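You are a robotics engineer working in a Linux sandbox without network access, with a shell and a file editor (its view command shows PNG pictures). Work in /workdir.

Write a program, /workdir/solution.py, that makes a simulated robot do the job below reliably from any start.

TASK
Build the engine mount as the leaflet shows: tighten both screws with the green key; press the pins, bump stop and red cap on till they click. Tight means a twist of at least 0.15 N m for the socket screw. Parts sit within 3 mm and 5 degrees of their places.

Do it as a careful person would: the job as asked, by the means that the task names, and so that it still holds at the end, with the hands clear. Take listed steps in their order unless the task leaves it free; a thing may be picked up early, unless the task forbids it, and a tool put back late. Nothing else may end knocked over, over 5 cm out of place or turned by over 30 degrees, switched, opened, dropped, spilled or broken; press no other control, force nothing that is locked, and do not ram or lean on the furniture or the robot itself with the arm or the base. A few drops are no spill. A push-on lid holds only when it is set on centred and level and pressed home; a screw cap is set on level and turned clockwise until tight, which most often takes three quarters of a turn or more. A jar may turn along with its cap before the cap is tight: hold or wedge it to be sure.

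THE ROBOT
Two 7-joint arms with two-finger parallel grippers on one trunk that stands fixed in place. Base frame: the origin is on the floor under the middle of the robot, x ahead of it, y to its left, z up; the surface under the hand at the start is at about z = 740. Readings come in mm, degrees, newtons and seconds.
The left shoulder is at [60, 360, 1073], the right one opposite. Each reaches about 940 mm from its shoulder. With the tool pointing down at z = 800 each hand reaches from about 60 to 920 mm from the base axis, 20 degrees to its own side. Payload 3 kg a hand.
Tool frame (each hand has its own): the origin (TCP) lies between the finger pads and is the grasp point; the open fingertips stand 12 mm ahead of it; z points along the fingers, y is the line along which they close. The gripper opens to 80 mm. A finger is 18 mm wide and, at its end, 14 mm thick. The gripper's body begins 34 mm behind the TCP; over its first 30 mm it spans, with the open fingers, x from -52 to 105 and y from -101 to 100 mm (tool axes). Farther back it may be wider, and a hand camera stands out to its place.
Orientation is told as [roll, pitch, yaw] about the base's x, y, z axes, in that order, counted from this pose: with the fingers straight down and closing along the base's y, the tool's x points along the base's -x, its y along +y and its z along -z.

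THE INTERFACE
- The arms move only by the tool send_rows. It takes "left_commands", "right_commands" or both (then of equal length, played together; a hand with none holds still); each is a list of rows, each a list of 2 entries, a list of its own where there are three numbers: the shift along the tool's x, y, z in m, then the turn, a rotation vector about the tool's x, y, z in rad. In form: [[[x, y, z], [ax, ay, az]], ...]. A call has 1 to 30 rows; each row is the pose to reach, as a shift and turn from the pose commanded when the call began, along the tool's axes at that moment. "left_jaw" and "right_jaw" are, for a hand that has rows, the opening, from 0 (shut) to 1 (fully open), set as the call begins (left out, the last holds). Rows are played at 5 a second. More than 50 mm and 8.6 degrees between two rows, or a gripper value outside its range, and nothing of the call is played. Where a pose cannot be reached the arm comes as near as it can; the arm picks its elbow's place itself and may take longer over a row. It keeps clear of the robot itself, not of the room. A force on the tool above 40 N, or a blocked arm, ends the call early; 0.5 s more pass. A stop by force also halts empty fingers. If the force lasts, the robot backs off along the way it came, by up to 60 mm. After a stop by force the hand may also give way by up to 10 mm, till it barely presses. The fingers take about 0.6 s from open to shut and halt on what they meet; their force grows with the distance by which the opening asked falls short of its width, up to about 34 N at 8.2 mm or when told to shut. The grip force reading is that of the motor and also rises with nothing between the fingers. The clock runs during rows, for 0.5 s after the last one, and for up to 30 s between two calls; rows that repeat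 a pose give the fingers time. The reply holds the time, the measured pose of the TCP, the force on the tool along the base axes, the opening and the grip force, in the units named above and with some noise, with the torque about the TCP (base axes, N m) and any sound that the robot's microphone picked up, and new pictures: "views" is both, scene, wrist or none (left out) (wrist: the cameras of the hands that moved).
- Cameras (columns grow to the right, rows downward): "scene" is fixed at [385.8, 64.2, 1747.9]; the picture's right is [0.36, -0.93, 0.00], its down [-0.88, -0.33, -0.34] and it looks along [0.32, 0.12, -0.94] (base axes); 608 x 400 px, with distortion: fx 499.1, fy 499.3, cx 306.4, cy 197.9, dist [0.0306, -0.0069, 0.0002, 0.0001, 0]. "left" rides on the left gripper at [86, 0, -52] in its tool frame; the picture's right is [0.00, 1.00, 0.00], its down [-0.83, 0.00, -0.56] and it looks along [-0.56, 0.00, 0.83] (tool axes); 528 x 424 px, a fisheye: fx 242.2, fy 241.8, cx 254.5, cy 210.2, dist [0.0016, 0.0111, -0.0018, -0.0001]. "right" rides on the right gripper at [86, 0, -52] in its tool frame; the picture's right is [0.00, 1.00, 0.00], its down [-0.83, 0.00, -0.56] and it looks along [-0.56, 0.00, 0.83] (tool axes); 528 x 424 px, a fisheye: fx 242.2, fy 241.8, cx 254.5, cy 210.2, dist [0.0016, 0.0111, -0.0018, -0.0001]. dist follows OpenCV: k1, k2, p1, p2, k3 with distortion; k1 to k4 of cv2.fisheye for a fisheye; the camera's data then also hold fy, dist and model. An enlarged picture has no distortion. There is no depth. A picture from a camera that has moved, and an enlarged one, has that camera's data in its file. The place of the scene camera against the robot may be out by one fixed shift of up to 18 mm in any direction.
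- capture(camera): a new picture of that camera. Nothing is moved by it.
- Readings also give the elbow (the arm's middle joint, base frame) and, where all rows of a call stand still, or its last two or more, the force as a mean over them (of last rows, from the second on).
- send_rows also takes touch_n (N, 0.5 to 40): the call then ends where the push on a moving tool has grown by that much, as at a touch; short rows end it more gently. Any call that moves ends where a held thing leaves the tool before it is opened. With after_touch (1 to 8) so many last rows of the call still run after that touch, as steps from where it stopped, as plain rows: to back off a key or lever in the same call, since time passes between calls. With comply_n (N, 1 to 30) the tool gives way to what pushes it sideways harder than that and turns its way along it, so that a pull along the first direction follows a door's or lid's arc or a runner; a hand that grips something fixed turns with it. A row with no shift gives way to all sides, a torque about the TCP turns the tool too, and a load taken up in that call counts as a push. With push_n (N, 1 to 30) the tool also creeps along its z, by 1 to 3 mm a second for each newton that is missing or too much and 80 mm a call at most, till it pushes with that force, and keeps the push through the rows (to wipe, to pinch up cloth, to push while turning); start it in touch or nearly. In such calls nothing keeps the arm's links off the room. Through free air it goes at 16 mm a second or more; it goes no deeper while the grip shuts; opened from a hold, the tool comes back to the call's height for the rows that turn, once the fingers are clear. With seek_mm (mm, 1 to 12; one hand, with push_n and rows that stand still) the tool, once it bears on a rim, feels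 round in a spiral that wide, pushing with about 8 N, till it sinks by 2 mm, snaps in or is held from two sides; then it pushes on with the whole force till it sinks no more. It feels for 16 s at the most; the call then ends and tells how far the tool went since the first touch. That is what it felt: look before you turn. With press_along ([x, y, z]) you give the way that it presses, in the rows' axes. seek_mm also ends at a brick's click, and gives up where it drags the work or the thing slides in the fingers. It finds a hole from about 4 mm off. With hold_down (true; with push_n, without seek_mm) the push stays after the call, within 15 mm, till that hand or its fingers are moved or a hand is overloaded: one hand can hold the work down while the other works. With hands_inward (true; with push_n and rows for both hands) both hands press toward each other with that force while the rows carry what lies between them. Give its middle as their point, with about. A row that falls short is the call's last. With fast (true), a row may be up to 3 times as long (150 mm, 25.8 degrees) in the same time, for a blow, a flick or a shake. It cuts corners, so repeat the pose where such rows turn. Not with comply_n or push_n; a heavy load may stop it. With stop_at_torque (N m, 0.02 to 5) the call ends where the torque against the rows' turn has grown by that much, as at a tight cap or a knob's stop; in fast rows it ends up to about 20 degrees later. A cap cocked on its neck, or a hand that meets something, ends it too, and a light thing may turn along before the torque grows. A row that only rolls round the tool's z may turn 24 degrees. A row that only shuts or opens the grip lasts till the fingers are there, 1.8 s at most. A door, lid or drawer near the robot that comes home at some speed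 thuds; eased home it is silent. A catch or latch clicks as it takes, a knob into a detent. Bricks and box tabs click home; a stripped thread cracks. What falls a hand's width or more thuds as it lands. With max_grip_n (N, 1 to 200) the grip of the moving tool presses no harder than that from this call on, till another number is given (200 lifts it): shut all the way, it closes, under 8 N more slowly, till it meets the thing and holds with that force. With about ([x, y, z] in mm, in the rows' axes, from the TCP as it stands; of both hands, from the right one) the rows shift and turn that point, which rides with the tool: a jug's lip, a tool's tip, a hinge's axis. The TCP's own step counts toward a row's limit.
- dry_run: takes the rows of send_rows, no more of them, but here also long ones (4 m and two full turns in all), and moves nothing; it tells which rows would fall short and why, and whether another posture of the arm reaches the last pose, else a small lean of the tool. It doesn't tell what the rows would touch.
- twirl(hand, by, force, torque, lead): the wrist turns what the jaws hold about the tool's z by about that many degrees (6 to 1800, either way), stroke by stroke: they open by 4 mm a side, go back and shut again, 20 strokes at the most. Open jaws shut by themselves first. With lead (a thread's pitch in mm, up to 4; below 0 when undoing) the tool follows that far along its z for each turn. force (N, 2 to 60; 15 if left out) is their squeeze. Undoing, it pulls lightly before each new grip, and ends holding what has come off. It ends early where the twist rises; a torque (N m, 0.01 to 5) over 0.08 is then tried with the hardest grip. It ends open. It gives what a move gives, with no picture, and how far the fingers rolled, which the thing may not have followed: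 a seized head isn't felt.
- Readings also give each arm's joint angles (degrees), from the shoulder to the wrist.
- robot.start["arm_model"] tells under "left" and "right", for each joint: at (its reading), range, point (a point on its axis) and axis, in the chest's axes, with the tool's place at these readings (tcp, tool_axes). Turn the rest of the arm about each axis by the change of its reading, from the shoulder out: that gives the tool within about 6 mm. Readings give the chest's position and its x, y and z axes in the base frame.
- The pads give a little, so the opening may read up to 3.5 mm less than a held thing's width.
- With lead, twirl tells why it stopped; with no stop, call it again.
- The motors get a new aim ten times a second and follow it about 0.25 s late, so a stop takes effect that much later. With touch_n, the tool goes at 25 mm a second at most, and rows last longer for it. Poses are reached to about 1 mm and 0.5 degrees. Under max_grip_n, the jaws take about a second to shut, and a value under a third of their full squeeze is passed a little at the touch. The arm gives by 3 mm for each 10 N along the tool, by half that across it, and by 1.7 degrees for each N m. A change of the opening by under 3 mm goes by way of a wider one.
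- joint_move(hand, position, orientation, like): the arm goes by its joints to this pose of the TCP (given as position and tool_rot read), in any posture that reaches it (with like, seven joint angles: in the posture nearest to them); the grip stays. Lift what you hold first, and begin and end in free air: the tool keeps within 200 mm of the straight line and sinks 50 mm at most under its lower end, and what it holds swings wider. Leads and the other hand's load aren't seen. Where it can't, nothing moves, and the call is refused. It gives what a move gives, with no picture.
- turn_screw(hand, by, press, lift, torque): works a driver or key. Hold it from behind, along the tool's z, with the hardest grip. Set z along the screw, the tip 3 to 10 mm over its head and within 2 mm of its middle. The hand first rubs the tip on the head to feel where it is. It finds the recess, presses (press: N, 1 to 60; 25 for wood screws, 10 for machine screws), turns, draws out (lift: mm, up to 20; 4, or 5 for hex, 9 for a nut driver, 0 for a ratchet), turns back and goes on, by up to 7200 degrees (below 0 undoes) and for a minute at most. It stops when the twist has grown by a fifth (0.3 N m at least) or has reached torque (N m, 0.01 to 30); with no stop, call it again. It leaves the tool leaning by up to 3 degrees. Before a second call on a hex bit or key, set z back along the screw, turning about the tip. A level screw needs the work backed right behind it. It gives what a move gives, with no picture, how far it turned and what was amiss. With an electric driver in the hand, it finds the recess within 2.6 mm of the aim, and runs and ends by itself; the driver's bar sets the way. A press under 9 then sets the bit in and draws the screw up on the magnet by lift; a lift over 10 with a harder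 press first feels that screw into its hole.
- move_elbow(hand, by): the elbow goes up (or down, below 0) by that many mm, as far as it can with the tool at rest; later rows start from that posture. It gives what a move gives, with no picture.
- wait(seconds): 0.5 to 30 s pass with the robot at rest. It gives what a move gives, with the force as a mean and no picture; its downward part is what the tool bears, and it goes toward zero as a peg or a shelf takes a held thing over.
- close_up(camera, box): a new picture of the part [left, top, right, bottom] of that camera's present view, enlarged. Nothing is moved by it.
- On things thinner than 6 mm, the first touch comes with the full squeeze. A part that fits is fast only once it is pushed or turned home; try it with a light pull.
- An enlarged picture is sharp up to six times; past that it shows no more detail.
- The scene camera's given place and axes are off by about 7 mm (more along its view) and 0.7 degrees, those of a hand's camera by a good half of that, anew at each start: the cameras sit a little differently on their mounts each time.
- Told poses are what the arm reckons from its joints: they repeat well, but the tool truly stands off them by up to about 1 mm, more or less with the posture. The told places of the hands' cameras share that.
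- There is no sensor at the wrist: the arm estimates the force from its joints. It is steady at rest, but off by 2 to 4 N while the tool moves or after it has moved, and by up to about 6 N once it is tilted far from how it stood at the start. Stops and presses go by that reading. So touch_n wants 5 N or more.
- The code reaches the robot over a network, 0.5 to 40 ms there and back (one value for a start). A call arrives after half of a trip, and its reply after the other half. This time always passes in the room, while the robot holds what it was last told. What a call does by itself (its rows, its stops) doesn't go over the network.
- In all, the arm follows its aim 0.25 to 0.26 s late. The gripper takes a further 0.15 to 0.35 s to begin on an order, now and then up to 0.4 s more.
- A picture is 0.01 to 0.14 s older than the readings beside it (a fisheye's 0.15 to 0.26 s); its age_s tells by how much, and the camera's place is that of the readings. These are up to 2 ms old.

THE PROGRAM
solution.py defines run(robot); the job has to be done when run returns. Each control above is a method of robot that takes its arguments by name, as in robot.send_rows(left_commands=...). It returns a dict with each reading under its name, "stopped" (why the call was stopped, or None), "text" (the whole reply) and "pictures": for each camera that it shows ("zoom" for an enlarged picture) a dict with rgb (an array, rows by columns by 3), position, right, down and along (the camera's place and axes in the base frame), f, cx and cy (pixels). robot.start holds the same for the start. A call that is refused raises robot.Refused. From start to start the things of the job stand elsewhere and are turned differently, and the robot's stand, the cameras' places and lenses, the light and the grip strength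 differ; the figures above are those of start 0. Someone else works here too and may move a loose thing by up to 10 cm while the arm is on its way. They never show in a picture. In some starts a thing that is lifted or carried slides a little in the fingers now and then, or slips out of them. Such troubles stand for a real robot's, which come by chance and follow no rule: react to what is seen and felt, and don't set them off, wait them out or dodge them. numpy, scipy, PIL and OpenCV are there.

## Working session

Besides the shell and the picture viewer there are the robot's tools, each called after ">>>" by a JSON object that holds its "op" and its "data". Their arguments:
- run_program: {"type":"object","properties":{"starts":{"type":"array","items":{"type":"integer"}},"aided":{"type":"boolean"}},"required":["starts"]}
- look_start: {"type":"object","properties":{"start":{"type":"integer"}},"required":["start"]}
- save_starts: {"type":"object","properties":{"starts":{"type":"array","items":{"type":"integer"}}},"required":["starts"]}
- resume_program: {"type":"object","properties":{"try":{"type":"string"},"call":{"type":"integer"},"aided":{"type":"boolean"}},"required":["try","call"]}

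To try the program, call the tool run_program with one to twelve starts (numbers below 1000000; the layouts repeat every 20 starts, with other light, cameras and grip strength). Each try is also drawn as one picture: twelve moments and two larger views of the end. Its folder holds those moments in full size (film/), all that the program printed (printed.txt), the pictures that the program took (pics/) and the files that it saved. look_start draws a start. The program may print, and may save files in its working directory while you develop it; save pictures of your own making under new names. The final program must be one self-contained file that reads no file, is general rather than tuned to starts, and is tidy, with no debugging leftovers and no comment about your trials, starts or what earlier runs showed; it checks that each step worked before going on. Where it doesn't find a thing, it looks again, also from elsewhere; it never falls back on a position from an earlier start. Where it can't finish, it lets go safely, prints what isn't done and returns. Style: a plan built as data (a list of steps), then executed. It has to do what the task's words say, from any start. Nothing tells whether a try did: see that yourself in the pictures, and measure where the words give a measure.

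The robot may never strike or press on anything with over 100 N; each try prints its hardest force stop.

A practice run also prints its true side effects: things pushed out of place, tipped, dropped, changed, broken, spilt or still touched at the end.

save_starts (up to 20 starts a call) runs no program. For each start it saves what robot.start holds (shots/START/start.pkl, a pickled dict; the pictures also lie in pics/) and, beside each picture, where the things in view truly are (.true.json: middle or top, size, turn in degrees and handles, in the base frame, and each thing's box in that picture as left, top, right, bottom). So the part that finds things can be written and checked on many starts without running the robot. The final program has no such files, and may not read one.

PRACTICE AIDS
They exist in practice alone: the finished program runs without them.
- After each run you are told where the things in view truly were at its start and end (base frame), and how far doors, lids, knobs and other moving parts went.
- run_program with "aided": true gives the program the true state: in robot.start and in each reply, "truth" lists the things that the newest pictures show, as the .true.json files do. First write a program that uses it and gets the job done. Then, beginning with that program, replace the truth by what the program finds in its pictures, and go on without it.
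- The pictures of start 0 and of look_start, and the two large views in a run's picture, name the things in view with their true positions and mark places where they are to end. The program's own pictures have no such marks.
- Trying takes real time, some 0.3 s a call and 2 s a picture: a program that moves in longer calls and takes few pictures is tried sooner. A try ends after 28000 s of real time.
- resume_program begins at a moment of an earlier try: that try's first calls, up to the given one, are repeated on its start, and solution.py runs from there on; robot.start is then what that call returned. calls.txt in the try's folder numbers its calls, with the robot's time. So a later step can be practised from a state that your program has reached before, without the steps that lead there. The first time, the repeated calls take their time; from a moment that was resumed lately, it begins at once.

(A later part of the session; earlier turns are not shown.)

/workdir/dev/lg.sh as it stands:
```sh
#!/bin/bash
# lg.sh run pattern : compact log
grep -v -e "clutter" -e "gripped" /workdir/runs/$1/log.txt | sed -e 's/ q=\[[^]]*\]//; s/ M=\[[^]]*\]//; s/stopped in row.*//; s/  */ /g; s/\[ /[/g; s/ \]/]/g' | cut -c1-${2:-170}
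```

```bash
cd /workdir && cat src/60_job.py
```

```text
# ---------------------------------------------------------------- the job

@dataclass(eq=False)
class Seat:
    """Where a part goes, in the fixture's frame.

    marks show the way, as (shape, place from the seat). The part goes in by depth, finish brings it home, and the
    fingers let it go so far short of its seat. inner shows the seat itself where the mark is only its mouth.
    """
    name: str
    kind: Kind
    place: np.ndarray
    marks: list
    depth: float
    finish: object
    short: float = 0
    inner: object = None


class Job:
    def __init__(self, robot):
        self.robot, self.hands = robot, {side: Hand(robot, side) for side in SHOULDER}
        self.bench = Bench(table_end(Picture(robot.start["pictures"]["right"])))
        self.fitted, self.holes, self.trail, self.sought = {}, [], [], collections.defaultdict(list)
        self.vantages = [750, 700, 650]
        self.fixture = self.tray = self.stand = self.key_home = self.first_edges = None

    def loose(self, *kinds):
        return [thing for thing in self.bench.things if thing.kind in kinds and thing not in self.fitted.values()]

    def wanted(self, kind):
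        """How many things of a kind have to stand ready."""
        return (kind is KEY) + sum(seat.kind is kind and seat.name not in self.fitted for seat in SEATS)

    def empty_holes(self):
        return [hole for hole in self.holes
                if all(np.linalg.norm((thing.pose.position - hole)[:2]) > 10 for thing in self.loose(KEY, *PARTS))]

    def key_holder(self):
        return next((hand for hand in self.hands.values() if hand.load and hand.load.kind is KEY), None)

    def standing_key(self):
        if not self.loose(KEY):
            raise Trouble("the key is not in sight")
        return self.loose(KEY)[0]

    # ------------------------------------------------------------ moving about

    def off_the_wall(self, point):
        return np.maximum(point, [-np.inf, self.bench.wall + 150, -np.inf])

    def park(self, hand):
        home = self.off_the_wall([550, np.sign(SHOULDER[hand.side][1]) * 450, TABLE + 165])
        if np.linalg.norm(hand.aim - home) > 3:
            try:
                self.sweep(hand, [*home, 180, 0], home[2])
            except Trouble:
                hand.untangle()
                self.sweep(hand, [*home, 180, 0], home[2])

    def route(self, hand, goal):
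        """The way to (x, y, z, heading, lean); a load goes in front of the fixture, where it can't fall out of reach."""
        if hand.tangled:
            hand.untangle()
        return route(hand.side, hand.stance, goal, self.bench.wall, hand.load and self.fixture.pose.position[0] - 110)

    def sweep(self, hand, goal, height, **options):
        """Goes up to a height if the hand is lower, and over to (x, y, z, heading, lean)."""
        if hand.aim[2] < height - 1 and hand.move(at_height(hand.aim, height), step=25):
            raise Trouble("the hand was stopped on its way up")
        if hand.follow(self.route(hand, goal), **options):
            raise Trouble("the hand was stopped on its way")
        hand.recentre()

    def travel(self, hand, tcp, heading, lean, height=TABLE + 140, **options):
        """Brings a hand over a place, with the other one out of its way, and down to it."""
        for other in self.hands.values():
            if other is not hand:
                self.park(other)
        self.sweep(hand, [*tcp[:2], max(tcp[2], height), heading, lean], height, **options)
        if tcp[2] < height and hand.move(tcp, step=20, touch_n=15):
            raise Trouble("the hand was stopped on its way down")

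    def convey(self, hand, position, heading, lean):
        """Carries the held thing to a place, slowly and no higher than need be."""
        tcp = hand.tcp_for(position, heading, lean)
        path = self.route(hand, [*tcp, heading, lean])
        points = np.vstack([hand_points(hand.width), Thing(hand.load.kind, hand.held).underside()])
        path = self.bench.low_way(paced(np.vstack([hand.stance, path]), 10, 4), points)
        stopped = hand.follow(path, step=12, turn=4)
        self.trail = sorted((at_height(point, TABLE + 10) for point in path[::4]), key=lambda point: np.linalg.norm(point - hand.tcp))
        hand.recentre()
        if stopped or (tcp[2] < path[-1, 2] - 1 and hand.move(tcp, step=12, touch_n=15)):
            raise Trouble(f"the {hand.load.kind.name} " + ("was stopped on its way" if hand.holds() else "slipped out of the fingers"))

    def look_down_on(self, hand, point, heading, lean, reach=14, beside=(0, 0, 0)):
        """A picture of a point from as nearly overhead, or so far beside that, as the empty hand gets.

        The hand turns and leans as little as it may from this heading and lean.
        """
        share, turn, tilt = np.array(list(itertools.product((1, 0.8, 0.6, 0.3, 0, -0.5, -1), range(-90, 91, 15), (0, 10, 20, 30)))).T
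        axes = tool_axes(heading + turn, tilt)
        tcps = at_height(self.off_the_wall(point + beside), max(TABLE + 140, point[2] + 45)) - share[:, None] * (axes @ hand.camera_place) * [1, 1, 0]
        room = self.bench.clearance(hand_points(80) @ axes.transpose(0, 2, 1) + tcps[:, None]).min(1)
        comfort = np.minimum(ease(hand.side, tcps, heading + turn, tilt, self.bench.wall), 0.8)
        best = np.argmax(1.5 * share + 3 * comfort + np.minimum(room, 10) - (np.abs(turn) + np.abs(tilt - lean)) / 100)
        if comfort[best] < -0.3 or room[best] < 2:
            raise Trouble("the hand can't look from there")
        self.travel(hand, tcps[best], heading + turn[best], tilt[best], opening=80)
        return hand.look(point + reach * CUBE)

    # ------------------------------------------------------------ looking round

    def overview(self):
        """Pictures of the whole table by each hand."""
        pictures = {}
        for side, hand in self.hands.items():
            pictures[side] = []
            for y in np.sign(SHOULDER[side][1]) * np.array([470, 280, 90]):
                self.travel(hand, self.off_the_wall([self.vantages[0], y, 1010]), 180, 0, opening=80, rest=2)
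                pictures[side].append(hand.look([[x, y + dy, TABLE] for x in (560, 950) for dy in (-190, 190)]))
            if hand.table_tint is None:
                hand.table_tint = np.median([tint(picture.rgb) for picture in pictures[side]], axis=(0, 1, 2))
        return pictures

    def corrected(self, pictures):
        return [Picture(picture.data, self.hands[side].mount, picture.blocks, self.hands[side].table_tint)
                for side in pictures for picture in pictures[side]]

    def calibrate(self, hand, fixture):
        """Finds how the camera sits on the hand, and where the fingers truly meet."""
        offset = fixture.position - SHOULDER[hand.side]
        inward, way = bearing(offset) + 180, np.sign(SHOULDER[hand.side][1])
        pictures = []
        for turn, lean, back, aside in ((0, -15, 70, 0), (-70, 0, 90, 70), (0, 10, 150, 0), (0, 0, 70, -110),
                                        (80, 0, 70, -60), (150, 12, 70, 0)):
            reach = min(np.hypot(*offset[:2]) - back, 790 - back)
            tcp = at_height(SHOULDER[hand.side] + spin(inward + 180) @ [reach, way * aside, 0], 935)
            self.travel(hand, tcp, inward - way * turn, lean, rest=2)
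            pictures.append(hand.look(Thing(FIXTURE, fixture).frame(6)))
        hand.mount = fit_camera(pictures, fixture)
        hand.grip(0)
        picture = hand.look(hand.tool.outward(14 * CUBE))
        picture.blocks = []
        pose = search(finger_shape, [picture], [hand.tool], grid([0, 4, 0], 0.2, hand.axes), 0.3)
        pose, share = refine(finger_shape, [picture], pose, [0, 2, 0, 0, 0, 0], 0.5)
        hand.finger_offset = hand.tool.inward(pose.position) * (share > 0.35)
        note("fingers", hand.finger_offset, share)
        hand.grip(80)

    def find(self, kind, pictures, count, base=0.0, bearing_one_of=None):
        """The likeliest things of a kind that stand free of the known ones, and under one of these points if any."""
        rated = []
        free = ((pose, likeness) for pose, likeness in candidates(kind, pictures, 0.3, base)
                if all(thing.clearance(pose.position[None])[0] > 0 for thing in self.bench.things)
                and (bearing_one_of is None or Thing(kind, pose).clearance(bearing_one_of).min() <= 0))
        for pose, likeness in itertools.islice(free, 90):
            pose, share = fit_standing(kind, pictures, pose, 9 if kind is KEY else 3)
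            rated = sorted([*rated, (np.sqrt(likeness) * share, Thing(kind, pose))], key=lambda entry: -entry[0])
            if len(rated) >= count and rated[count - 1][0] > 0.8 * np.sqrt(likeness):
                break
        note("found", kind.name, len(rated), *(f"{rating:.2f}{thing.pose.position[:2]}" for rating, thing in rated[:count + 1]))
        things = [thing for rating, thing in rated[:count] if rating > (0.25 if kind is KEY else 0.18)]
        self.bench.things += things
        return things

    def set_out(self):
        """Calibrates both hands on the fixture, and finds the workplace and all parts."""
        self.vantages.append(self.vantages.pop(0))
        overview = self.overview()
        rough, _ = next(candidates(FIXTURE, self.corrected(overview), 0.4), (None, 0))
        if rough is None:
            raise Trouble("the fixture is not in sight")
        for hand in reversed(self.hands.values()):
            self.calibrate(hand, rough)
        pictures = self.corrected(overview)
        self.bench.things = []
        stops = np.reshape([pose.position - UP for pose, _ in candidates(STOP, pictures, 0.35, 16)], (-1, 3))
        found = [self.find(FIXTURE, pictures, 1), len(stops) and self.find(TRAY, pictures, 1, 0, stops),
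                 self.find(KEY, pictures, 1, 4)]
        if not all(found):
            raise Trouble("the fixture, the tray or the key is not in sight")
        self.fixture, self.tray, key = (things[0] for things in found)
        label = [sum(picture.shows("yellow", self.fixture.pose.outward([[[x, 0, 20]]])).sum() for picture in pictures)
                 for x in (-22, 22)]
        self.fixture.pose = self.fixture.pose.spun(180 * (label[1] > label[0]))
        self.stand = Thing(STAND, fit_standing(STAND, pictures, key.pose.at(-4 * UP))[0])
        self.key_home = Pose(self.stand.pose.outward(4 * UP), key.pose.axes)
        self.survey(pictures)
        self.first_edges = edge_maps(pictures, self.bench.things)

    def survey(self, pictures):
        """Finds the parts that are not fitted yet, and what else is on the table."""
        self.bench.things = [self.fixture, self.tray, self.stand, *self.loose(KEY), *self.fitted.values()]
        for kind in PARTS:
            if self.wanted(kind) and not kind.peg:
                self.find(kind, pictures, self.wanted(kind))
        if self.wanted(STOP):
            self.survey_tray()
        self.bench.map_clutter(pictures)
        note("clutter", bench=self.bench)

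    def survey_tray(self):
        hand = self.hands["left" if self.tray.pose.position[1] > 0 else "right"]
        pictures = []
        for ahead in (75, 5):
            self.travel(hand, at_height(self.tray.pose.position + [ahead, 0, 0], 885), 180, 0, rest=2)
            pictures.append(hand.look(self.tray.frame(0)[:8], self.tray.blocks(-0.5)))
        holes = [self.tray.pose.at(hole) for hole in TRAY_HOLES]
        for kind in filter(self.wanted, (STOP, SCREW, PIN)):
            fits = sorted(((*fit_standing(kind, pictures, hole), hole) for hole in holes), key=lambda entry: -entry[1])
            note("tray", kind.name, *(f"{share:.2f}{pose.position[:2]}" for pose, share, hole in fits[:3]))
            for pose, share, hole in fits[:self.wanted(kind)]:
                if share > (0.15 if kind is PIN else 0.28):
                    self.bench.things.append(Thing(kind, pose))
                    holes = [other for other in holes if other is not hole]
        self.holes = self.holes or [thing.pose.position.copy() for thing in self.loose(STOP, SCREW, PIN)]

    # ------------------------------------------------------------ taking things and setting them down

    def grasp(self, thing, stance):
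        """Looks at a thing from close by, grips it and measures how it lies in the fingers."""
        hand, kind, grip = self.hands[stance.side], thing.kind, stance.grip

        def holding_point(pose, heading):
            return grip.tcp(pose, heading, stance.lean) - tool_axes(heading, stance.lean) @ hand.finger_offset

        above = holding_point(thing.pose, stance.heading) + 40 * UP
        self.travel(hand, above, stance.heading, stance.lean, travel_height(kind, grip, stance.lean), opening=grip.width + 8)
        self.bench.things.remove(thing)
        hiding = self.bench.hiding(thing.pose.position)
        picture = hand.look(thing.frame(7), hiding)
        if kind is KEY:
            pose, share = fit_leaning(kind, picture, thing.pose)
        elif kind.inner:
            pose = search(kind.shape, [Outlines(picture, thing.pose.position)], [thing.pose], grid([3, 3, 0], 0.25), 0.6)
            share = agreement(kind.shape, picture, pose)
        else:
            pose, share = fit_standing(kind, [picture], thing.pose, 5)
        note("pick", kind.name, stance, pose.position, pose.position - thing.pose.position, share, pose.tilt, show=(picture, kind.shape, pose))
        self.bench.misses.append((above - 40 * UP, stance.heading))
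        if agreement(kind.shape, picture, pose) < 0.25:
            raise Trouble(f"the {kind.name} is no longer where it was")
        heading = stance.heading + wrap(pose.yaw - thing.pose.yaw)
        thing.pose = Pose(pose.position, spin(pose.yaw if kind.period else heading - grip.turn))
        tcp = holding_point(pose, heading)
        hand.move(at_height(tcp, above[2] - 10), heading)
        if hand.move(tcp, step=5, touch_n=10) and hand.tcp[2] > tcp[2] + (5 if kind.inner else 2.5):
            raise Trouble(f"the fingers met something beside the {kind.name}")
        hand.load, hand.hold, hand.held = thing, grip, hand.tool.relative(thing.pose)
        hand.grip(0, 5)
        note("gripped", hand=hand)
        if not hand.holds():
            hand.load = None
            hand.grip(grip.width + 8)
            raise Trouble(f"the fingers missed the {kind.name}")
        self.bench.misses.pop()
        if pose.tilt > 2:
            hand.move(holding_point(thing.pose, heading), step=4)
            hand.held = hand.tool.relative(thing.pose)
        hand.held.position[1] += hand.finger_offset[1] - hand.held.outward(grip.point(stance.lean))[1]
        if kind is not KEY:
            sighting = Sighting(hand, hiding)
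            pose, share = sighting.shifted(3)
            note("reference", sighting.pivot.inward(pose.position), share, show=(sighting.picture, sighting.shape, pose), state=hand)
            if share > 0.35:
                sighting.accept(pose)

< truncated lines 271-563 >
...       def matching():
            return high - (high - hand.heading - screw.pose.yaw + hand.load_pose.yaw + 90) % 60

        hand.turn_load(screw.pose.outward(25 * UP), np.linspace(hand.heading, matching(), 9), step=6, turn=8)
        hand.recentre()
        self.check_load(hand)
        if hand.load_pose.tilt > 7 or np.linalg.norm(hand.held.outward(hand.hold.point(hand.lean))) > 9:
            raise Trouble("the key has slid in the fingers")
        if misses:
            hand.turn_load(screw.pose.outward(25 * UP), [hand.heading], step=6)
            self.sight_socket(hand, screw, bore)
        top, heading, lean = screw.pose.outward(8 * UP), matching(), upright_lean(hand.held)
        hand.move(hand.tcp_for(top + 4 * UP, heading, lean), heading, lean, step=5, turn=5, rest=2)
        hand.recentre()
        hand.lower(top - (SOCKET_DEPTH + 2.5) * UP, 7, step=4)
        if misses > 1 and hand.load_pose.position[2] > top[2] - 3:
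            hand.feel_in(8)
        return abs(hand.load_pose.position[2] - top[2] + SOCKET_DEPTH + 0.5) < 3

    def draw_key(self, hand):
        """Takes the twist off the key and draws it straight up, rocking it if it sticks."""
        tip = hand.load_pose.position
        for turn in (5, -3, 6, -3):
            hand.turn_load(hand.load_pose.position, [hand.heading + turn])
            if not hand.move(hand.tcp_for(tip + 9 * UP), step=4, touch_n=14):
                return
            note("STUCK", hand.load_pose.position - tip, hand=hand)
        raise Trouble("the key sticks in the socket")

    def tighten(self, seat):
        """Turns a screw down with the key, stroke by stroke, till it is seated and the twist has risen twice running."""
        hand = self.key_holder() or self.take_key()
        screw, bore = self.fitted[seat.name], self.fixture.pose.outward(seat.place)
        _, high, _ = stroke_range(hand.side, screw.pose.outward((HANDLE + 2) * UP), hand.lean)
        self.convey(hand, screw.pose.outward(25 * UP), high - 30, hand.lean)
        self.sight_socket(hand, screw, bore)
        misses = 0
        for _ in range(70):
            low, high, _ = stroke_range(hand.side, screw.pose.outward((HANDLE + 2) * UP), hand.lean)
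            if not self.enter_socket(hand, screw, bore, high, misses):
                misses += 1
                note("MISS", misses, hand.load_pose.position - screw.pose.position)
                self.draw_key(hand)
                if misses > 6:
                    raise Trouble("the key doesn't go into the socket")
                continue
            misses, first, start = 0, hand.heading, hand.load_pose.position
            axis = at_height(screw.pose.position, start[2])
            tight = hand.twist(axis - 1.5 * UP, np.linspace(first, low, 13), 0.35)
            end = hand.load_pose.position
            height = screw.pose.position[2] - THREAD_PITCH * max(first - hand.heading - 6, 0) / 360
            height += 0.3 * (end[2] + SOCKET_DEPTH - 8 - height)
            note("stroke", tight, first, hand.heading, hand.lean, start - axis, end - axis, end[2] + SOCKET_DEPTH - 8, height, hand.reading("moment"), hand.force)
            tight = tight and hand.twist(end - UP, hand.heading - np.arange(2, 25, 2), 0.4, turn=2)
            screw.pose = Pose(at_height(axis, max(height, bore[2] - 0.5)), spin(hand.load_pose.yaw + 96))
            self.draw_key(hand)
            if tight and height < bore[2] + 2.2:
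                note("tight", height - bore[2], hand=hand)
                return
        raise Trouble("the screw doesn't come tight")

    def return_key(self):
        """Sets the key into its stand as it stood, unless it is there."""
        if self.key_holder():
            self.put_back(self.key_holder(), self.key_home)
        key = self.standing_key()
        if np.linalg.norm(key.pose.position - self.key_home.position) > 8:
            places = stances(self.bench, Thing(KEY, self.key_home), 2.5, [key])
            transfer = best_transfer(key, self.key_home, ways_to_take(self.bench, key), places)
            if not transfer.thing:
                raise Trouble("the hands find no way to bring the key to its stand")
            self.carry(transfer)

    # ------------------------------------------------------------ when something goes wrong

    def put_back(self, hand, goal=None):
        """Sets the held thing down at a goal, or else where it came from."""
        goal = goal or hand.load.pose
        heading, _ = self.stance_for_load(hand, goal, bearing(goal.position - SHOULDER[hand.side]) + 180)
        self.set_down(hand, goal, heading)

    def empty(self, hand):
        """Puts back what a hand holds, or else lets it down on a free spot however it lies in the fingers."""
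        if hand.holds():
            with contextlib.suppress(Trouble):
                self.put_back(hand)
        if hand.holds():
            spot = next(self.bench.free_spots(hand.load, hand.tcp), hand.tool).position
            height = travel_height(hand.load.kind, hand.hold, hand.lean)
            with contextlib.suppress(Trouble):
                self.travel(hand, at_height(spot, height), hand.heading, hand.lean, height)
                hand.move(at_height(hand.aim, TABLE + 15), step=5, touch_n=8)
            hand.grip(hand.hold.width + 10)
        hand.load = None

    def seek(self, kind, points):
        """The thing of a kind that shows best near one of these points, in close looks from three sides.

        Points at which it was sought in vain are passed over.
        """
        best, least = None, 0.57
        fresh = (point for point in points if all(np.linalg.norm(point - other) > 15 for other in self.sought[kind]))
        for point in itertools.islice(fresh, 6):
            pictures = []
            for aside in (0, 100, -100):
                with contextlib.suppress(Trouble):
                    pictures.append(self.look_down_on(self.hands["left" if point[1] + aside > 0 else "right"], point, 180, 0,
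                                                      25 + 1.6 * kind.size, np.array([-60 * (aside != 0), aside, 0])))
            thing, share = fit_fallen(kind, pictures, point, self.bench.things) if len(pictures) > 1 else (None, 0)
            note("seek", kind.name, point, share, *((thing.pose.position, thing.pose.tilt, bearing(thing.pose.axes[:, 2]), thing.lowest()) if thing else ()), show=thing and (pictures[-1], kind.shape, thing.pose))
            if share > least:
                best, least = thing, share
            else:
                self.sought[kind].append(point)
            if share > 0.65:
                break
        return best

    def homes(self, thing):
        """The poses at which a thing may stand ready."""
        if thing.kind is KEY:
            return [self.key_home, self.key_home.spun(180)]
        if thing.kind.peg:
            return [Pose(hole) for hole in self.empty_holes()]
        near = (thing.pose.position + self.fixture.pose.position) / 2 - [120, 0, 0]
        return list(itertools.islice(self.bench.free_spots(thing, near), 12))

    def homeward(self, fallen, homes):
        picks = ways_to_take(self.bench, fallen).values()
        return max([Transfer(0)] + [best_turnover(self.bench, fallen, picks, home) for home in homes],
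                   key=lambda transfer: transfer.worth)

    def turnover(self, thing, fallen):
        """The transfer that stands a fallen thing where it belongs, or else lays it in the open, nearer to that."""
        kind, homes = thing.kind, [Thing(thing.kind, home) for home in self.homes(thing)]
        best = self.homeward(fallen, homes)
        if best.worth > 0.25:
            return best
        fallen.kind.grips += tuple(rough_grips(fallen))
        picks, least = ways_to_take(self.bench, fallen).values(), best.worth + 0.1 * (best.worth > 0)
        near = np.array([700, np.clip(thing.pose.position[1], -200, 200), TABLE])
        spots = itertools.islice(self.bench.free_spots(Thing(replace(kind, period=0), thing.pose), near), 8)
        tilts = [rest for rest in kind.rests if 40 < rest < thing.pose.tilt - 20] + [thing.pose.tilt]
        for tilt, spot, toward in itertools.product(tilts, spots, range(0, 360, 45)):
            waist = spot.position + spin(toward) @ [kind.waist - (kind.height - kind.peg) / 2, 0, 0]
            lying = as_it_lies(Thing(kind, resting(kind, waist, toward, tilt)))
            detour = best_turnover(self.bench, fallen, picks, lying)
            if detour.worth > least:
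                worth = min(detour.worth, max(self.homeward(lying, homes).worth, 0.05 if tilt == tilts[-1] else 0.3))
                best, least = (detour, worth) if worth > least else (best, least)
            if least >= 0.3:
                break
        return best

    def set_right(self, thing, pictures):
        """Takes a thing that was found anew into account, and moves it if it doesn't stand ready; tells whether it did."""
        kind, place = thing.kind, thing.pose.position
        ready = [home.position for home in self.homes(thing)] if kind.peg or kind is KEY else [at_height(place, TABLE)]
        ready = [home for home in ready if np.linalg.norm(home - place) < 2.5 and thing.pose.tilt < 6]
        fallen = Thing(kind, Pose(at_height(place, ready[0][2]), spin(thing.pose.yaw))) if ready else as_it_lies(thing)
        self.bench.things.append(fallen)
        self.bench.map_clutter(pictures)
        if not ready:
            transfer = self.turnover(thing, fallen)
            if not transfer.thing and self.clear_way(fallen):
                transfer = self.turnover(thing, fallen)
            note("turnover", kind.name, transfer.worth, transfer.pick, transfer.place, transfer.short, transfer.goal and (transfer.goal.pose.position, transfer.goal.kind is kind))
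            if not transfer.thing:
                raise Trouble(f"the hands find no way to take the fallen {kind.name}")
            hand, goal = self.hands[transfer.pick.side], transfer.goal
            self.pick(fallen, transfer.pick)
            hand.load, hand.held = Thing(goal.kind, goal.pose), regarded(hand.held, fallen.kind, goal.kind)
            hand.hold = replace(goal.kind.grips[0], width=hand.hold.width, slack=hand.hold.slack)
            self.set_down(hand, goal.pose, transfer.place.heading, transfer.short)
            if self.loose(KEY):
                self.return_key()
        return not ready

    def retrieve(self):
        """Looks at the table anew, and closely at whatever is not where it was left; tells whether it moved something."""
        known, laid = self.loose(*PARTS), [thing for thing in self.bench.things if thing.kind.inner]
        pictures = self.corrected(self.overview())
        self.survey(pictures)
        strange = [thing for thing in self.loose(*PARTS) if all(
            other.kind is not thing.kind or np.linalg.norm(other.pose.position - thing.pose.position) > 5 for other in known)]
        for kind in (KEY, *PARTS):
            doubted = [thing for thing in strange if thing.kind is kind]
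            self.bench.things = [thing for thing in self.bench.things if thing not in doubted]
            for _ in range(self.wanted(kind) - len(self.loose(kind))):
                clues = [thing.pose.position + 10 * UP for thing in laid + doubted[:1] if thing.kind.name == kind.name]
                spots = new_spots(kind, self.first_edges, edge_maps(pictures, self.bench.things), self.holes,
                                  self.fitted.values())
                thing = self.seek(kind, itertools.chain(clues, spots, self.trail)) or next(iter(doubted), None)
                doubted = doubted[1:]
                if thing and self.set_right(thing, pictures):
                    return True
        return False

    def recover(self):
        """Empties the hands, and sets right whatever has fallen."""
        for hand in self.hands.values():
            self.empty(hand)
        for _ in range(6 if self.first_edges else 0):
            if not self.retrieve():
                break

    def carry_out(self, step):
        """Does a step, and tries again after any trouble; tells whether it is done."""
        self.sought.clear()
        for attempt in range(6):
            try:
                if attempt:
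                    self.recover()
                step.action(self, *step.arguments)
                return True
            except (Trouble, self.robot.Refused) as trouble:
                print(f"{step.name}: {trouble}")
                note("TROUBLE", trouble)
        return False

    def withdraw(self):
        """Lets go of anything that is still held, and takes the hands away."""
        for hand in self.hands.values():
            with contextlib.suppress(Trouble, self.robot.Refused):
                self.empty(hand)
                self.park(hand)


# ---------------------------------------------------------------- the plan

@dataclass
class Step:
    name: str
    action: object
    arguments: tuple = ()


def on_each_post(name, kind, height, short=0.0):
    rise = POST_TOP - height
    return [Seat(f"{name} {number}", kind, post + height * UP, [(post_shape, rise * UP)], rise, Job.slide_home, short)
            for number, post in enumerate(POSTS, 1)]


def on_both_posts(kind, height):
    marks = [(post_shape, post + (POST_TOP - height) * UP) for post in POSTS]
    return Seat(kind.name, kind, height * UP, marks, POST_TOP - height, Job.slide_home)


def in_deck(name, kind, hole):
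    return Seat(name, kind, hole + 30 * UP, [(hole_shape, 0 * UP)], kind.peg, Job.press_home)


THREAD_SWEEP = 30
UNDER_ARM = [*on_each_post("lower ring", RING, 20, short=6), *on_each_post("bush", BUSH, 30)]
STACK = [on_both_posts(ARM, 30), *on_each_post("upper ring", RING, 62), on_both_posts(PLATE, POST_TOP)]
SCREWS = [Seat(f"screw {number}", SCREW, post + (POST_TOP + 5) * UP, [(hole_shape, 0 * UP)], SCREW.peg, Job.start_thread, 7, bore_shape)
          for number, post in enumerate(POSTS, 1)]
ON_DECK = [*(in_deck(f"pin {number}", PIN, hole) for number, hole in enumerate(PIN_HOLES, 1)),
           in_deck(STOP.name, STOP, STOP_HOLE), Seat(CAP.name, CAP, STUD + 30 * UP, [(stud_shape, 16 * UP)], 16, Job.press_home)]
SEATS = UNDER_ARM + STACK + SCREWS + ON_DECK

PLAN = [
    Step("find the parts", Job.set_out),
    *(Step(f"fit the {seat.name}", Job.fit, (seat,)) for seat in UNDER_ARM),
    Step("make room for the cast arm", Job.make_room),
    *(Step(f"fit the {seat.name}", Job.fit, (seat,)) for seat in STACK + SCREWS),
    *(Step(f"tighten {seat.name}", Job.tighten, (seat,)) for seat in SCREWS),
    Step("put the key back", Job.return_key),
    *(Step(f"press on the {seat.name}", Job.fit, (seat,)) for seat in ON_DECK),
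    Step("leave the key in its stand", Job.return_key),
]


def run(robot):
    job, steps = Job(robot), list(PLAN)
    while steps and job.carry_out(steps[0]):
        steps.pop(0)
    job.withdraw()
    print("not done: " + "; ".join(step.name for step in steps) if steps else "the engine mount is built")
```

```bash
cd /workdir && sed -n 270,565p src/60_job.py
```

```text
    def pick(self, thing, stance):
        """Grips a thing and draws it free."""
        hand = self.hands[stance.side]
        self.grasp(thing, stance)
        way_out = self.way_out(thing)
        if way_out.any() and hand.move(hand.aim + way_out, step=5):
            raise Trouble(f"the {thing.kind.name} didn't come free")

    def way_out(self, thing):
        """The shift that draws a thing out of its hole, or from under what overhangs it."""
        if thing.pose.position[2] > TABLE + 1:
            return (STAND_TOP if thing.kind is KEY else thing.kind.peg) * UP
        roofs, shifts = [self.stand, *self.loose(KEY), *self.fitted.values()], grid([32, 32, 0], 4)
        shifts = shifts[np.linalg.norm(shifts, axis=1).argsort()]
        room = np.min([other.clearance(thing.rim() + shifts[:, None]) for other in roofs], axis=(0, 2))
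        shift = shifts[(room > 2).argmax()]
        return shift + UP * shift.any()

    def check_load(self, hand):
        """Measures how the held thing lies in the fingers; tells whether it has slid."""
        if not hand.holds():
            raise Trouble(f"the {hand.load.kind.name} slipped out of the fingers")
        if hand.load.kind is KEY:
            return self.check_key(hand)
        if hand.load.kind.inner:
            return False
        sighting = Sighting(hand)
        (firm, firm_share), (sunk, sunk_share), (swung, swung_share) = sighting.shifted(1.2), sighting.sunk(), sighting.swung()
        pose = firm
        if swung_share > max(firm_share, sunk_share) + 0.25:
            pose = swung
        elif sunk.position[2] < firm.position[2] - 1.6 and sunk_share > firm_share - 0.03:
            pose = sunk
        change = sighting.pivot.relative(pose)
        note("in hand", "SLID" * (pose is not firm), change.position, rotation_vector(change.axes), firm_share, sunk_share, swung_share, show=(sighting.picture, sighting.shape, pose), state=hand)
        sighting.accept(pose)
        return pose is not firm

    def check_key(self, hand):
        """Measures how the key hangs in the fingers, from beside its place if the tip doesn't stand out there."""
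        before, start, fits = hand.load_pose, hand.aim, []
        for aside in hand.asides:
            if aside or fits:
                hand.move(start + aside * hand.axes[:, 1], step=6)
            picture = hand.look(Thing(KEY, hand.load_pose).frame(12))
            pose, share = fit_hanging_key(picture, hand.load_pose, hand.heading)
            note("in hand", aside, (pose.position - hand.load_pose.position) @ spin(hand.heading), pose.tilt, share, show=(picture, key_shape, pose), state=hand)
            fits.append((share, aside, hand.tool.relative(pose)))
            if share > 0.8:
                break
        share, aside, held = max(fits, key=lambda fit: fit[0])
        hand.asides.sort(key=lambda other: other != aside)
        if share > 0.45:
            hand.held = held
        return hand.load_pose.tilt > before.tilt + 4

    def stance_for_load(self, hand, goal, heading, sweep=0):
        """The heading and lean with which the held thing is set upright at its goal, near this heading if it may."""
        kind = hand.load.kind
        headings, worths = ways_to_set(self.bench, hand.side, Thing(kind, goal), hand.held, hand.hold.width, heading, sweep, 0.1)
        if not worths.any():
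            raise Trouble(f"the {kind.name} can't be set there as it lies in the fingers")
        return headings[np.where(worths > 0, worths - np.abs(headings - heading) / 60, -np.inf).argmax()], upright_lean(hand.held)

    def bring(self, hand, goal, heading, above, sweep=0):
        """Carries the held thing to so far above its goal, upright and lined up."""
        lean = upright_lean(hand.held)
        for _ in range(4):
            self.convey(hand, goal.position + (above + 15) * UP, heading, lean)
            slid = self.check_load(hand)
            before = heading
            heading, lean = self.stance_for_load(hand, goal, heading, sweep)
            if not slid and abs(heading - before) < 15:
                break
        if hand.move(hand.tcp_for(goal.position + above * UP, heading, lean), heading, lean, step=6, turn=3, touch_n=12):
            raise Trouble(f"the {hand.load.kind.name} was stopped on its way down")

    def let_go(self, hand):
        """Opens the fingers as far as there is room, and draws them up."""
        hand.load.pose = Pose(hand.load_pose.position, spin(hand.load_pose.yaw))
        roomy = [opening for opening in hand.hold.width + np.array([8, 11, 14])
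                 if self.bench.clearance(hand.tool.outward(hand_points(opening))).min() > 1.5]
        hand.grip(max(roomy, default=hand.hold.width + 5))
        note("let go", hand=hand)
        self.bench.things.append(hand.load)
        hand.load = None
        if hand.move(hand.aim + 45 * UP, step=6):
            raise Trouble("the fingers caught on their way up")

    def set_down(self, hand, goal, heading, short=0.0):
        """Sets the held thing on the table or into a hole, and lets it go so far short of that."""
        thing, raised = hand.load, goal.at(short * UP)
        depth = STAND_TOP - 4 if thing.kind is KEY else thing.kind.peg
        self.bring(hand, raised, heading, max(depth - short, 0) + 3)
        self.slide_home(hand, raised, beyond=0 if short else 6)
        self.let_go(hand)
        if short or thing.kind is not KEY:
            thing.pose.position[2] = goal.position[2]

    def carry(self, transfer):
        note("carry", transfer.thing.kind.name, transfer.worth, transfer.goal.position, transfer.pick, transfer.place)
        self.pick(transfer.thing, transfer.pick)
        self.set_down(self.hands[transfer.pick.side], transfer.goal, transfer.place.heading)

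    def move_aside(self, thing):
        """Moves a part to a free spot in front of the fixture, or the key to an empty hole; tells whether there was a way."""
        spots = self.bench.free_spots(thing, (thing.pose.position + self.fixture.pose.position) / 2 - [120, 0, 0])
        if thing.kind is KEY:
            spots = [Pose(hole - SCREW.peg * UP, thing.pose.axes) for hole in self.empty_holes()]
        transfer = best_stopover(self.bench, thing, ways_to_take(self.bench, thing), spots)
        if transfer.thing:
            self.carry(transfer)
        return transfer.thing is not None

    def clear_way(self, thing):
        """Moves aside a neighbour that keeps the hands from a thing; tells whether there was one."""
        return any(self.move_aside(other) for other in self.loose(RING, BUSH, ARM, PLATE, CAP, KEY) if other is not thing
                   and other.clearance(thing.rim()).min() < 90 and ways_to_take(self.bench, thing, [other]))

    def make_room(self):
        """Moves aside the parts that the finished mount would hem in."""
        mount = [Thing(seat.kind, self.fixture.pose.at(seat.place)) for seat in SEATS if seat.kind in (ARM, PIN, STOP)]
        for thing in self.loose(RING, PLATE, CAP):
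            if mount[0].clearance(thing.rim()).min() < 110:
                later = replace(self.bench, things=self.bench.things + mount[:None if thing.kind is CAP else 1])
                worth = max((pick.worth for pick in ways_to_take(later, thing, self.loose(ARM)).values()), default=0)
                note("room", thing.kind.name, thing.pose.position, worth, mount[0].clearance(thing.rim()).min())
                if worth < 0.5 or mount[0].clearance(thing.rim()).min() < 3:
                    self.move_aside(thing)

    # ------------------------------------------------------------ fitting parts

    def choose(self, kind, goal, places):
        """The transfer of a loose part to its seat, nearest part first; parts are moved first if there is no good one."""
        for _ in range(4):
            loose = sorted(self.loose(kind), key=lambda thing: np.linalg.norm(thing.pose.position - goal.position))
            if not loose:
                raise Trouble(f"no {kind.name} is in sight")
            picks = {thing: ways_to_take(self.bench, thing) for thing in loose}
            direct = [best_transfer(thing, goal, picks[thing], places) for thing in loose]
            best = max(direct, key=lambda transfer: min(transfer.worth, 0.4))
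            note("choose", kind.name, *(transfer.worth for transfer in direct), best.pick, best.place)
            if best.worth >= 0.4 or (kind.peg and best.thing):
                return best
            stopovers = [best_stopover(self.bench, thing, picks[thing], self.bench.free_spots(thing, goal.position - [130, 0, 0]), places)
                         for thing in loose if not kind.peg]
            stopover = max(stopovers, key=lambda transfer: transfer.worth, default=Transfer())
            if stopover.worth > best.worth + 0.25:
                self.carry(stopover)
            elif best.thing:
                return best
            elif not any(self.clear_way(thing) for thing in loose):
                break
        raise Trouble(f"the hands find no way to bring a {kind.name} to its seat")

    def sight(self, hand, seat, goal, stance):
        """Where a seat's mouth and the seat itself are, by its marks."""
        places, shifts = [], []
        for shape, place in seat.marks:
            mark = goal.at(place)
            picture = self.look_down_on(hand, mark.position, stance.heading, stance.lean)
            pose = search(shape, [picture], [mark], grid([7, 7, 0], 0.4), 0.5)
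            pose, share = refine(shape, [picture], pose, [3, 3, 0, 0, 0, 0], 0.8)
            note("sight", pose.position, pose.position - mark.position, share, show=(picture, shape, pose))
            if share < 0.2:
                raise Trouble(f"the seat for the {seat.kind.name} doesn't show")
            places.append(mark.position)
            shifts.append(pose.position - mark.position)
        turn = wrap(bearing(np.diff(np.add(places, shifts), axis=0)) - bearing(np.diff(places, axis=0))).sum()
        mouth = Pose(goal.position + np.mean(shifts, axis=0), spin(goal.yaw + turn))
        if seat.inner:
            pose = search(seat.inner, [picture], [goal], grid([1.5, 1.5, 0], 0.15), 0.25)
            pose, share = refine(seat.inner, [picture], pose, [2, 2, 0, 0, 0, 0], 0.3)
            note("inner", pose.position - goal.position, share, show=(picture, seat.inner, pose))
            return mouth, pose if share > 0.4 else goal
        return mouth, mouth

    def height_above(self, hand, seat, goal, thing):
        """How far above its seat a part shows."""
        kind, middle = seat.kind, goal.at(seat.depth / 2 * UP)
        frame = np.vstack([Thing(kind, pose).frame(4) for pose in (goal, goal.at(seat.depth * UP))])
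        picture = hand.look(frame, self.bench.hiding(goal.position, [thing]))
        pose = search(kind.shape, [picture], [middle], grid([0.6, 0.6, seat.depth / 2 + 2], 0.6), 0.8)
        upright = Pose(at_height(goal.position, pose.position[2]), goal.axes)
        pose, _ = refine(kind.shape, [picture], pose, [0.1, 0.1, 3, 0, 0, kind.period > 0], 1.0, upright)
        note("placed", pose.position - goal.position, agreement(kind.shape, picture, pose, 0.8), show=(picture, kind.shape, pose))
        if agreement(kind.shape, picture, pose, 0.8) < 0.3:
            raise Trouble(f"the {kind.name} doesn't show on its seat")
        return pose.position[2] - goal.position[2]

    def fit(self, seat):
        """Brings a part to its seat and home."""
        if seat.name in self.fitted:
            return
        kind, goal = seat.kind, self.fixture.pose.at(seat.place)
        sweep = THREAD_SWEEP * (kind is SCREW)
        places = stances(self.bench, Thing(kind, goal.at(seat.short * UP)), 2.5, period=kind.period, sweep=sweep)
        transfer = self.choose(kind, goal, places)
        hand, thing = self.hands[transfer.pick.side], transfer.thing
        mouth, goal = self.sight(hand, seat, goal, transfer.place)
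        self.pick(thing, transfer.pick)
        self.bring(hand, mouth.at(seat.short * UP), transfer.place.heading, seat.depth - seat.short + 3, sweep)
        for _ in range(3):
            seat.finish(self, hand, goal.at(seat.short * UP))
            stance = replace(transfer.place, heading=hand.heading)
            self.let_go(hand)
            height = 0 if kind.peg else self.height_above(hand, seat, goal, thing)
            if height < seat.short + 3:
                thing.pose = goal.at(seat.short * UP * (kind is SCREW))
                self.fitted[seat.name] = thing
                return
            thing.pose.position = goal.outward(height * UP)
            self.grasp(thing, stance)
        raise Trouble(f"the {kind.name} doesn't stay down")

    def slide_home(self, hand, goal, beyond=1.5):
        """Lowers the held thing all the way, feeling for the way in wherever it sticks."""
        for attempt in range(5):
            hand.lower(goal.position - beyond * UP, 8, straight=attempt > 0)
            if hand.load_pose.position[2] < goal.position[2] + 1.8:
                return
            if attempt != 1 or not self.check_load(hand):
                hand.feel_in(9 + 2 * attempt, 3 + attempt // 2)
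        raise Trouble(f"the {hand.load.kind.name} doesn't go down")

    def press_home(self, hand, goal):
        """Presses the held part in till it clicks."""
        hand.sounds.clear()
        hand.lower(goal.position, 8)
        if hand.load_pose.position[2] > goal.position[2] + 6:
            hand.feel_in(9)
        for force, beyond in ((25, 10), (36, 18)):
            if "snap" not in hand.sounds:
                hand.lower(goal.position - beyond * UP, force, straight=True)
        if "snap" not in hand.sounds:
            raise Trouble(f"the {hand.load.kind.name} didn't click")
        hand.move(hand.tcp)

    def start_thread(self, hand, goal):
        """Sets the held screw into its post and turns it with the fingers till a light pull shows that it has caught."""
        heading = hand.heading
        hand.lower(goal.position + 2 * UP, 8, straight=True)
        if hand.load_pose.position[2] > goal.position[2] + 3.5:
            hand.feel_in(8)
        hand.move(hand.tcp_for(goal.position + 2 * UP))
        for attempt in range(4):
            hand.lower(goal.position - 5 * UP, 7, straight=True)
            if hand.load_pose.position[2] > goal.position[2] + 1.2:
                hand.feel_in(8)
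            resting = hand.load_pose.position
            hand.turn_load(resting - (2 + attempt) * UP, np.linspace(heading, heading - THREAD_SWEEP, 5))
            pressed = hand.tcp
            hand.move(pressed + 4 * UP, step=3, rest=2)
            note("pull", hand.tcp - pressed, resting - goal.position, hand=hand)
            if hand.tcp[2] < pressed[2] + 1.8:
                hand.move(pressed)
                return
            hand.turn_load(resting + UP, np.linspace(heading - THREAD_SWEEP, heading, 5))
        raise Trouble("the screw's thread doesn't catch")

    # ------------------------------------------------------------ the key

    def take_key(self):
        """Takes the key so that it has long strokes over both screws."""
        key, screws = self.standing_key(), [thing for thing in self.fitted.values() if thing.kind is SCREW]

        def rating(stance):
            ranges = [stroke_range(stance.side, screw.pose.outward((HANDLE + 2) * UP), stance.lean) for screw in screws]
            strokes = [(high - low - 9) // 60 + min(comfort, 1.5) for low, high, comfort in ranges]
            return min(strokes, default=0) + min(stance.worth, 0.6)

        stance = max(ways_to_take(self.bench, key).values(), key=rating, default=None)
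        if stance is None:
            raise Trouble("the hands find no way to take the key")
        self.pick(key, stance)
        return self.hands[stance.side]

    def sight_socket(self, hand, screw, bore):
        """Measures where a screw's head is and how its socket stands; bore is where the screw comes to sit."""
        picture = hand.look(screw.frame(7))
        for start, reach in ((screw.pose.position, [3, 3, 0]), (bore + 4 * UP, [1.2, 1.2, 4.5])):
            pose = search(head_shape, [picture], [Pose(start)], grid(reach, 0.3), 0.4)
            pose, _ = refine(head_shape, [picture], pose, [2, 2, 0, 0, 0, 0], 0.6)
            share = agreement(head_shape, picture, pose)
            note("socket", pose.position, pose.position - bore, share, wrap(socket_turn(picture, pose.outward(8 * UP)) - screw.pose.yaw, 60), show=(picture, head_shape, pose))
            if share > 0.35 and np.linalg.norm((pose.position - bore)[:2]) < 3.5:
                screw.pose = Pose(pose.position, spin(socket_turn(picture, pose.outward(8 * UP))))
                return
        raise Trouble("the screw's head doesn't show")

    def enter_socket(self, hand, screw, bore, high, misses):
        """Sets the key into a screw's socket, at a heading that leaves a long stroke; tells whether it went in."""
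        def matching():
            return high - (high - hand.heading - screw.pose.yaw + hand.load_pose.yaw + 90) % 60
```

```bash
cd /workdir && dev/lg.sh 040_start71 230 | grep -n -E "TROUBLE|turnover|seek|DROPPED|let go|pick|reference|tray" | sed -n 1,400p | awk '/DROPPED/{c++} c>=1' | tail -n +1 | grep -n -E "screw" | head -40
```

```text
4:89:[285] tray screw 0.79[714.01 -190.33] 0.67[713.95 -234.19] 0.14[713.91 -277.93]
12:104:[349] tray screw 0.77[713.95 -190.16] 0.66[713.89 -233.99] 0.15[763.19 -234.12]
23:137:[435] pick screw <l c-10 t40 w13 tip1 turn0 0.44> [713.6 -190.69 756.] [-0.35 -0.53 0.] 0.79 0.00 #59
26:148:[467] pick screw <r c140 t20 w13 tip1 turn0 0.46> [713.97 -234.35 756.] [0.08 -0.36 0.] 0.56 0.00 #64
28:150:[480] == DROPPED screw at [697. -169. 802.] [([818, 36, 822], 0), ([693, -119, 750], 180)]
29:151:[480] TROUBLE the screw slipped out of the fingers
31:154:[506] tray screw 0.17[715.28 -193.03] 0.15[712.36 -234.14] 0.11[713.34 -279.89]
33:156:[515] seek screw [692. -118.5 750.] 0.91 [693.62 -118. 748.28] 177.24 74.97 740.00 #67
34:157:[515] turnover screw 0.87 <l c-20 t10 w13 tip3 turn0 0.99> <l c-20 t10 w13 tip3 turn0 0.99> 0 (array([717., -78., 740.]), False)
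35:158:[521] pick screw <l c-20 t10 w13 tip3 turn0 0.99> [693.94 -118.52 740.] [0.25 -0.75 0.] 0.64 0.00 #68
39:164:[559] tray screw 0.16[715.41 -193.15] 0.15[712.45 -234.14] 0.13[763.55 -234.46]
41:166:[572] seek screw [717.96 -77.76 750.] 0.91 [716.43 -76.66 748.28] 177.04 84.74 740.00 #71
42:167:[572] turnover screw 0.87 <l c-20 t10 w13 tip3 turn0 0.99> <l c-30 t10 w13 tip3 turn0 0.99> 0 (array([681., -78., 740.]), False)
43:168:[578] pick screw <l c-20 t10 w13 tip3 turn0 0.99> [717.45 -77.15 740.] [1. -0.75 0.] 0.62 0.00 #72
47:174:[616] tray screw 0.17[714.94 -193.29] 0.16[712.59 -233.29] 0.15[763.17 -234.53]
49:176:[629] seek screw [682.06 -78.54 750.] 0.91 [680.82 -76.93 748.29] 177.09 91.08 740.00 #75
50:177:[629] turnover screw 0.87 <r c160 t10 w13 tip3 turn0 0.99> <r c200 t10 w13 tip3 turn0 0.99> 0 (array([729., -102., 740.]), False)
51:178:[633] pick screw <r c160 t10 w13 tip3 turn0 0.99> [679.82 -76.42 740.] [-1. 0.25 0.] 0.64 0.00 #76
55:184:[671] tray screw 0.18[712.96 -233.22] 0.16[715.47 -192.95] 0.13[763.61 -234.46]
57:186:[680] seek screw [730.36 -101.75 750.] 0.91 [732.56 -100.75 748.21] 177.83 87.51 740.00 #79
58:187:[680] turnover screw 0.87 <r c230 t10 w13 tip3 turn0 0.99> <r c170 t10 w13 tip3 turn0 0.99> 0 (array([693., -102., 740.]), False)
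59:188:[684] pick screw <r c230 t10 w13 tip3 turn0 0.99> [731.82 -101.31 740.] [-0.75 -0.75 0.] 0.73 0.00 #80
63:194:[722] tray screw 0.16[712.46 -234.15] 0.15[715.47 -193.16] 0.14[763.48 -234.55]
65:196:[731] seek screw [694.12 -101.75 750.] 0.92 [695.89 -101.96 748.26] 177.31 83.75 740.00 #83
66:197:[731] turnover screw 0.87 <l c-20 t10 w13 tip3 turn0 0.99> <l c-20 t10 w13 tip3 turn0 0.99> 0 (array([705., -54., 740.]), False)
67:198:[737] pick screw <l c-20 t10 w13 tip3 turn0 0.99> [696.41 -102.23 740.] [0.5 -0.5 0.] 0.71 0.00 #84
71:204:[775] tray screw 0.17[714.91 -193.08] 0.14[712.42 -233.51] 0.10[761.9 -236.96]
73:206:[788] seek screw [705.65 -54.41 750.] 0.92 [705.16 -54.99 748.17] 178.29 96.26 740.00 #87
74:207:[788] turnover screw 0.87 <l c-20 t10 w13 tip3 turn0 0.99> <l c0 t10 w13 tip3 turn0 0.99> 0 (array([669., -54., 740.]), False)
75:208:[794] pick screw <l c-20 t10 w13 tip3 turn0 0.99> [705.64 -55.34 740.] [0.5 -0.5 0.] 0.70 0.00 #88
78:212:[805] TROUBLE no screw is in sight
80:215:[831] tray screw 0.17[714.9 -193.09] 0.17[763.13 -234.35] 0.15[712.28 -233.46]
82:217:[844] seek screw [669.59 -54.64 750.] 0.90 [668.4 -53.71 748.15] 178.49 42.32 740.00 #91
83:218:[844] turnover screw 0.87 <r c140 t10 w13 tip3 turn0 0.99> <r c330 t10 w13 tip3 turn0 0.98> 0 (array([717., -30., 740.]), False)
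84:219:[848] pick screw <r c140 t10 w13 tip3 turn0 0.99> [667.75 -53.12 740.] [-0.75 0.5 0.] 0.77 0.00 #92
88:225:[887] tray screw 0.16[715.39 -192.77] 0.15[713.02 -232.7] 0.11[763.29 -234.73]
90:227:[900] seek screw [717.95 -29.68 750.] 0.75 [716.23 -28.6 748.25] 177.49 92.81 740.00 #95
91:228:[900] turnover screw 0.87 <l c30 t10 w13 tip3 turn0 0.98> <l c0 t10 w13 tip3 turn0 0.99> 0 (array([681., -30., 740.]), False)
92:229:[906] pick screw <l c30 t10 w13 tip3 turn0 0.98> [717.22 -27.88 740.] [1. 0.5 0.] 0.56 0.00 #96
96:235:[943] tray screw 0.16[712.32 -234.09] 0.14[715.47 -192.63] 0.12[763.18 -234.74]
```

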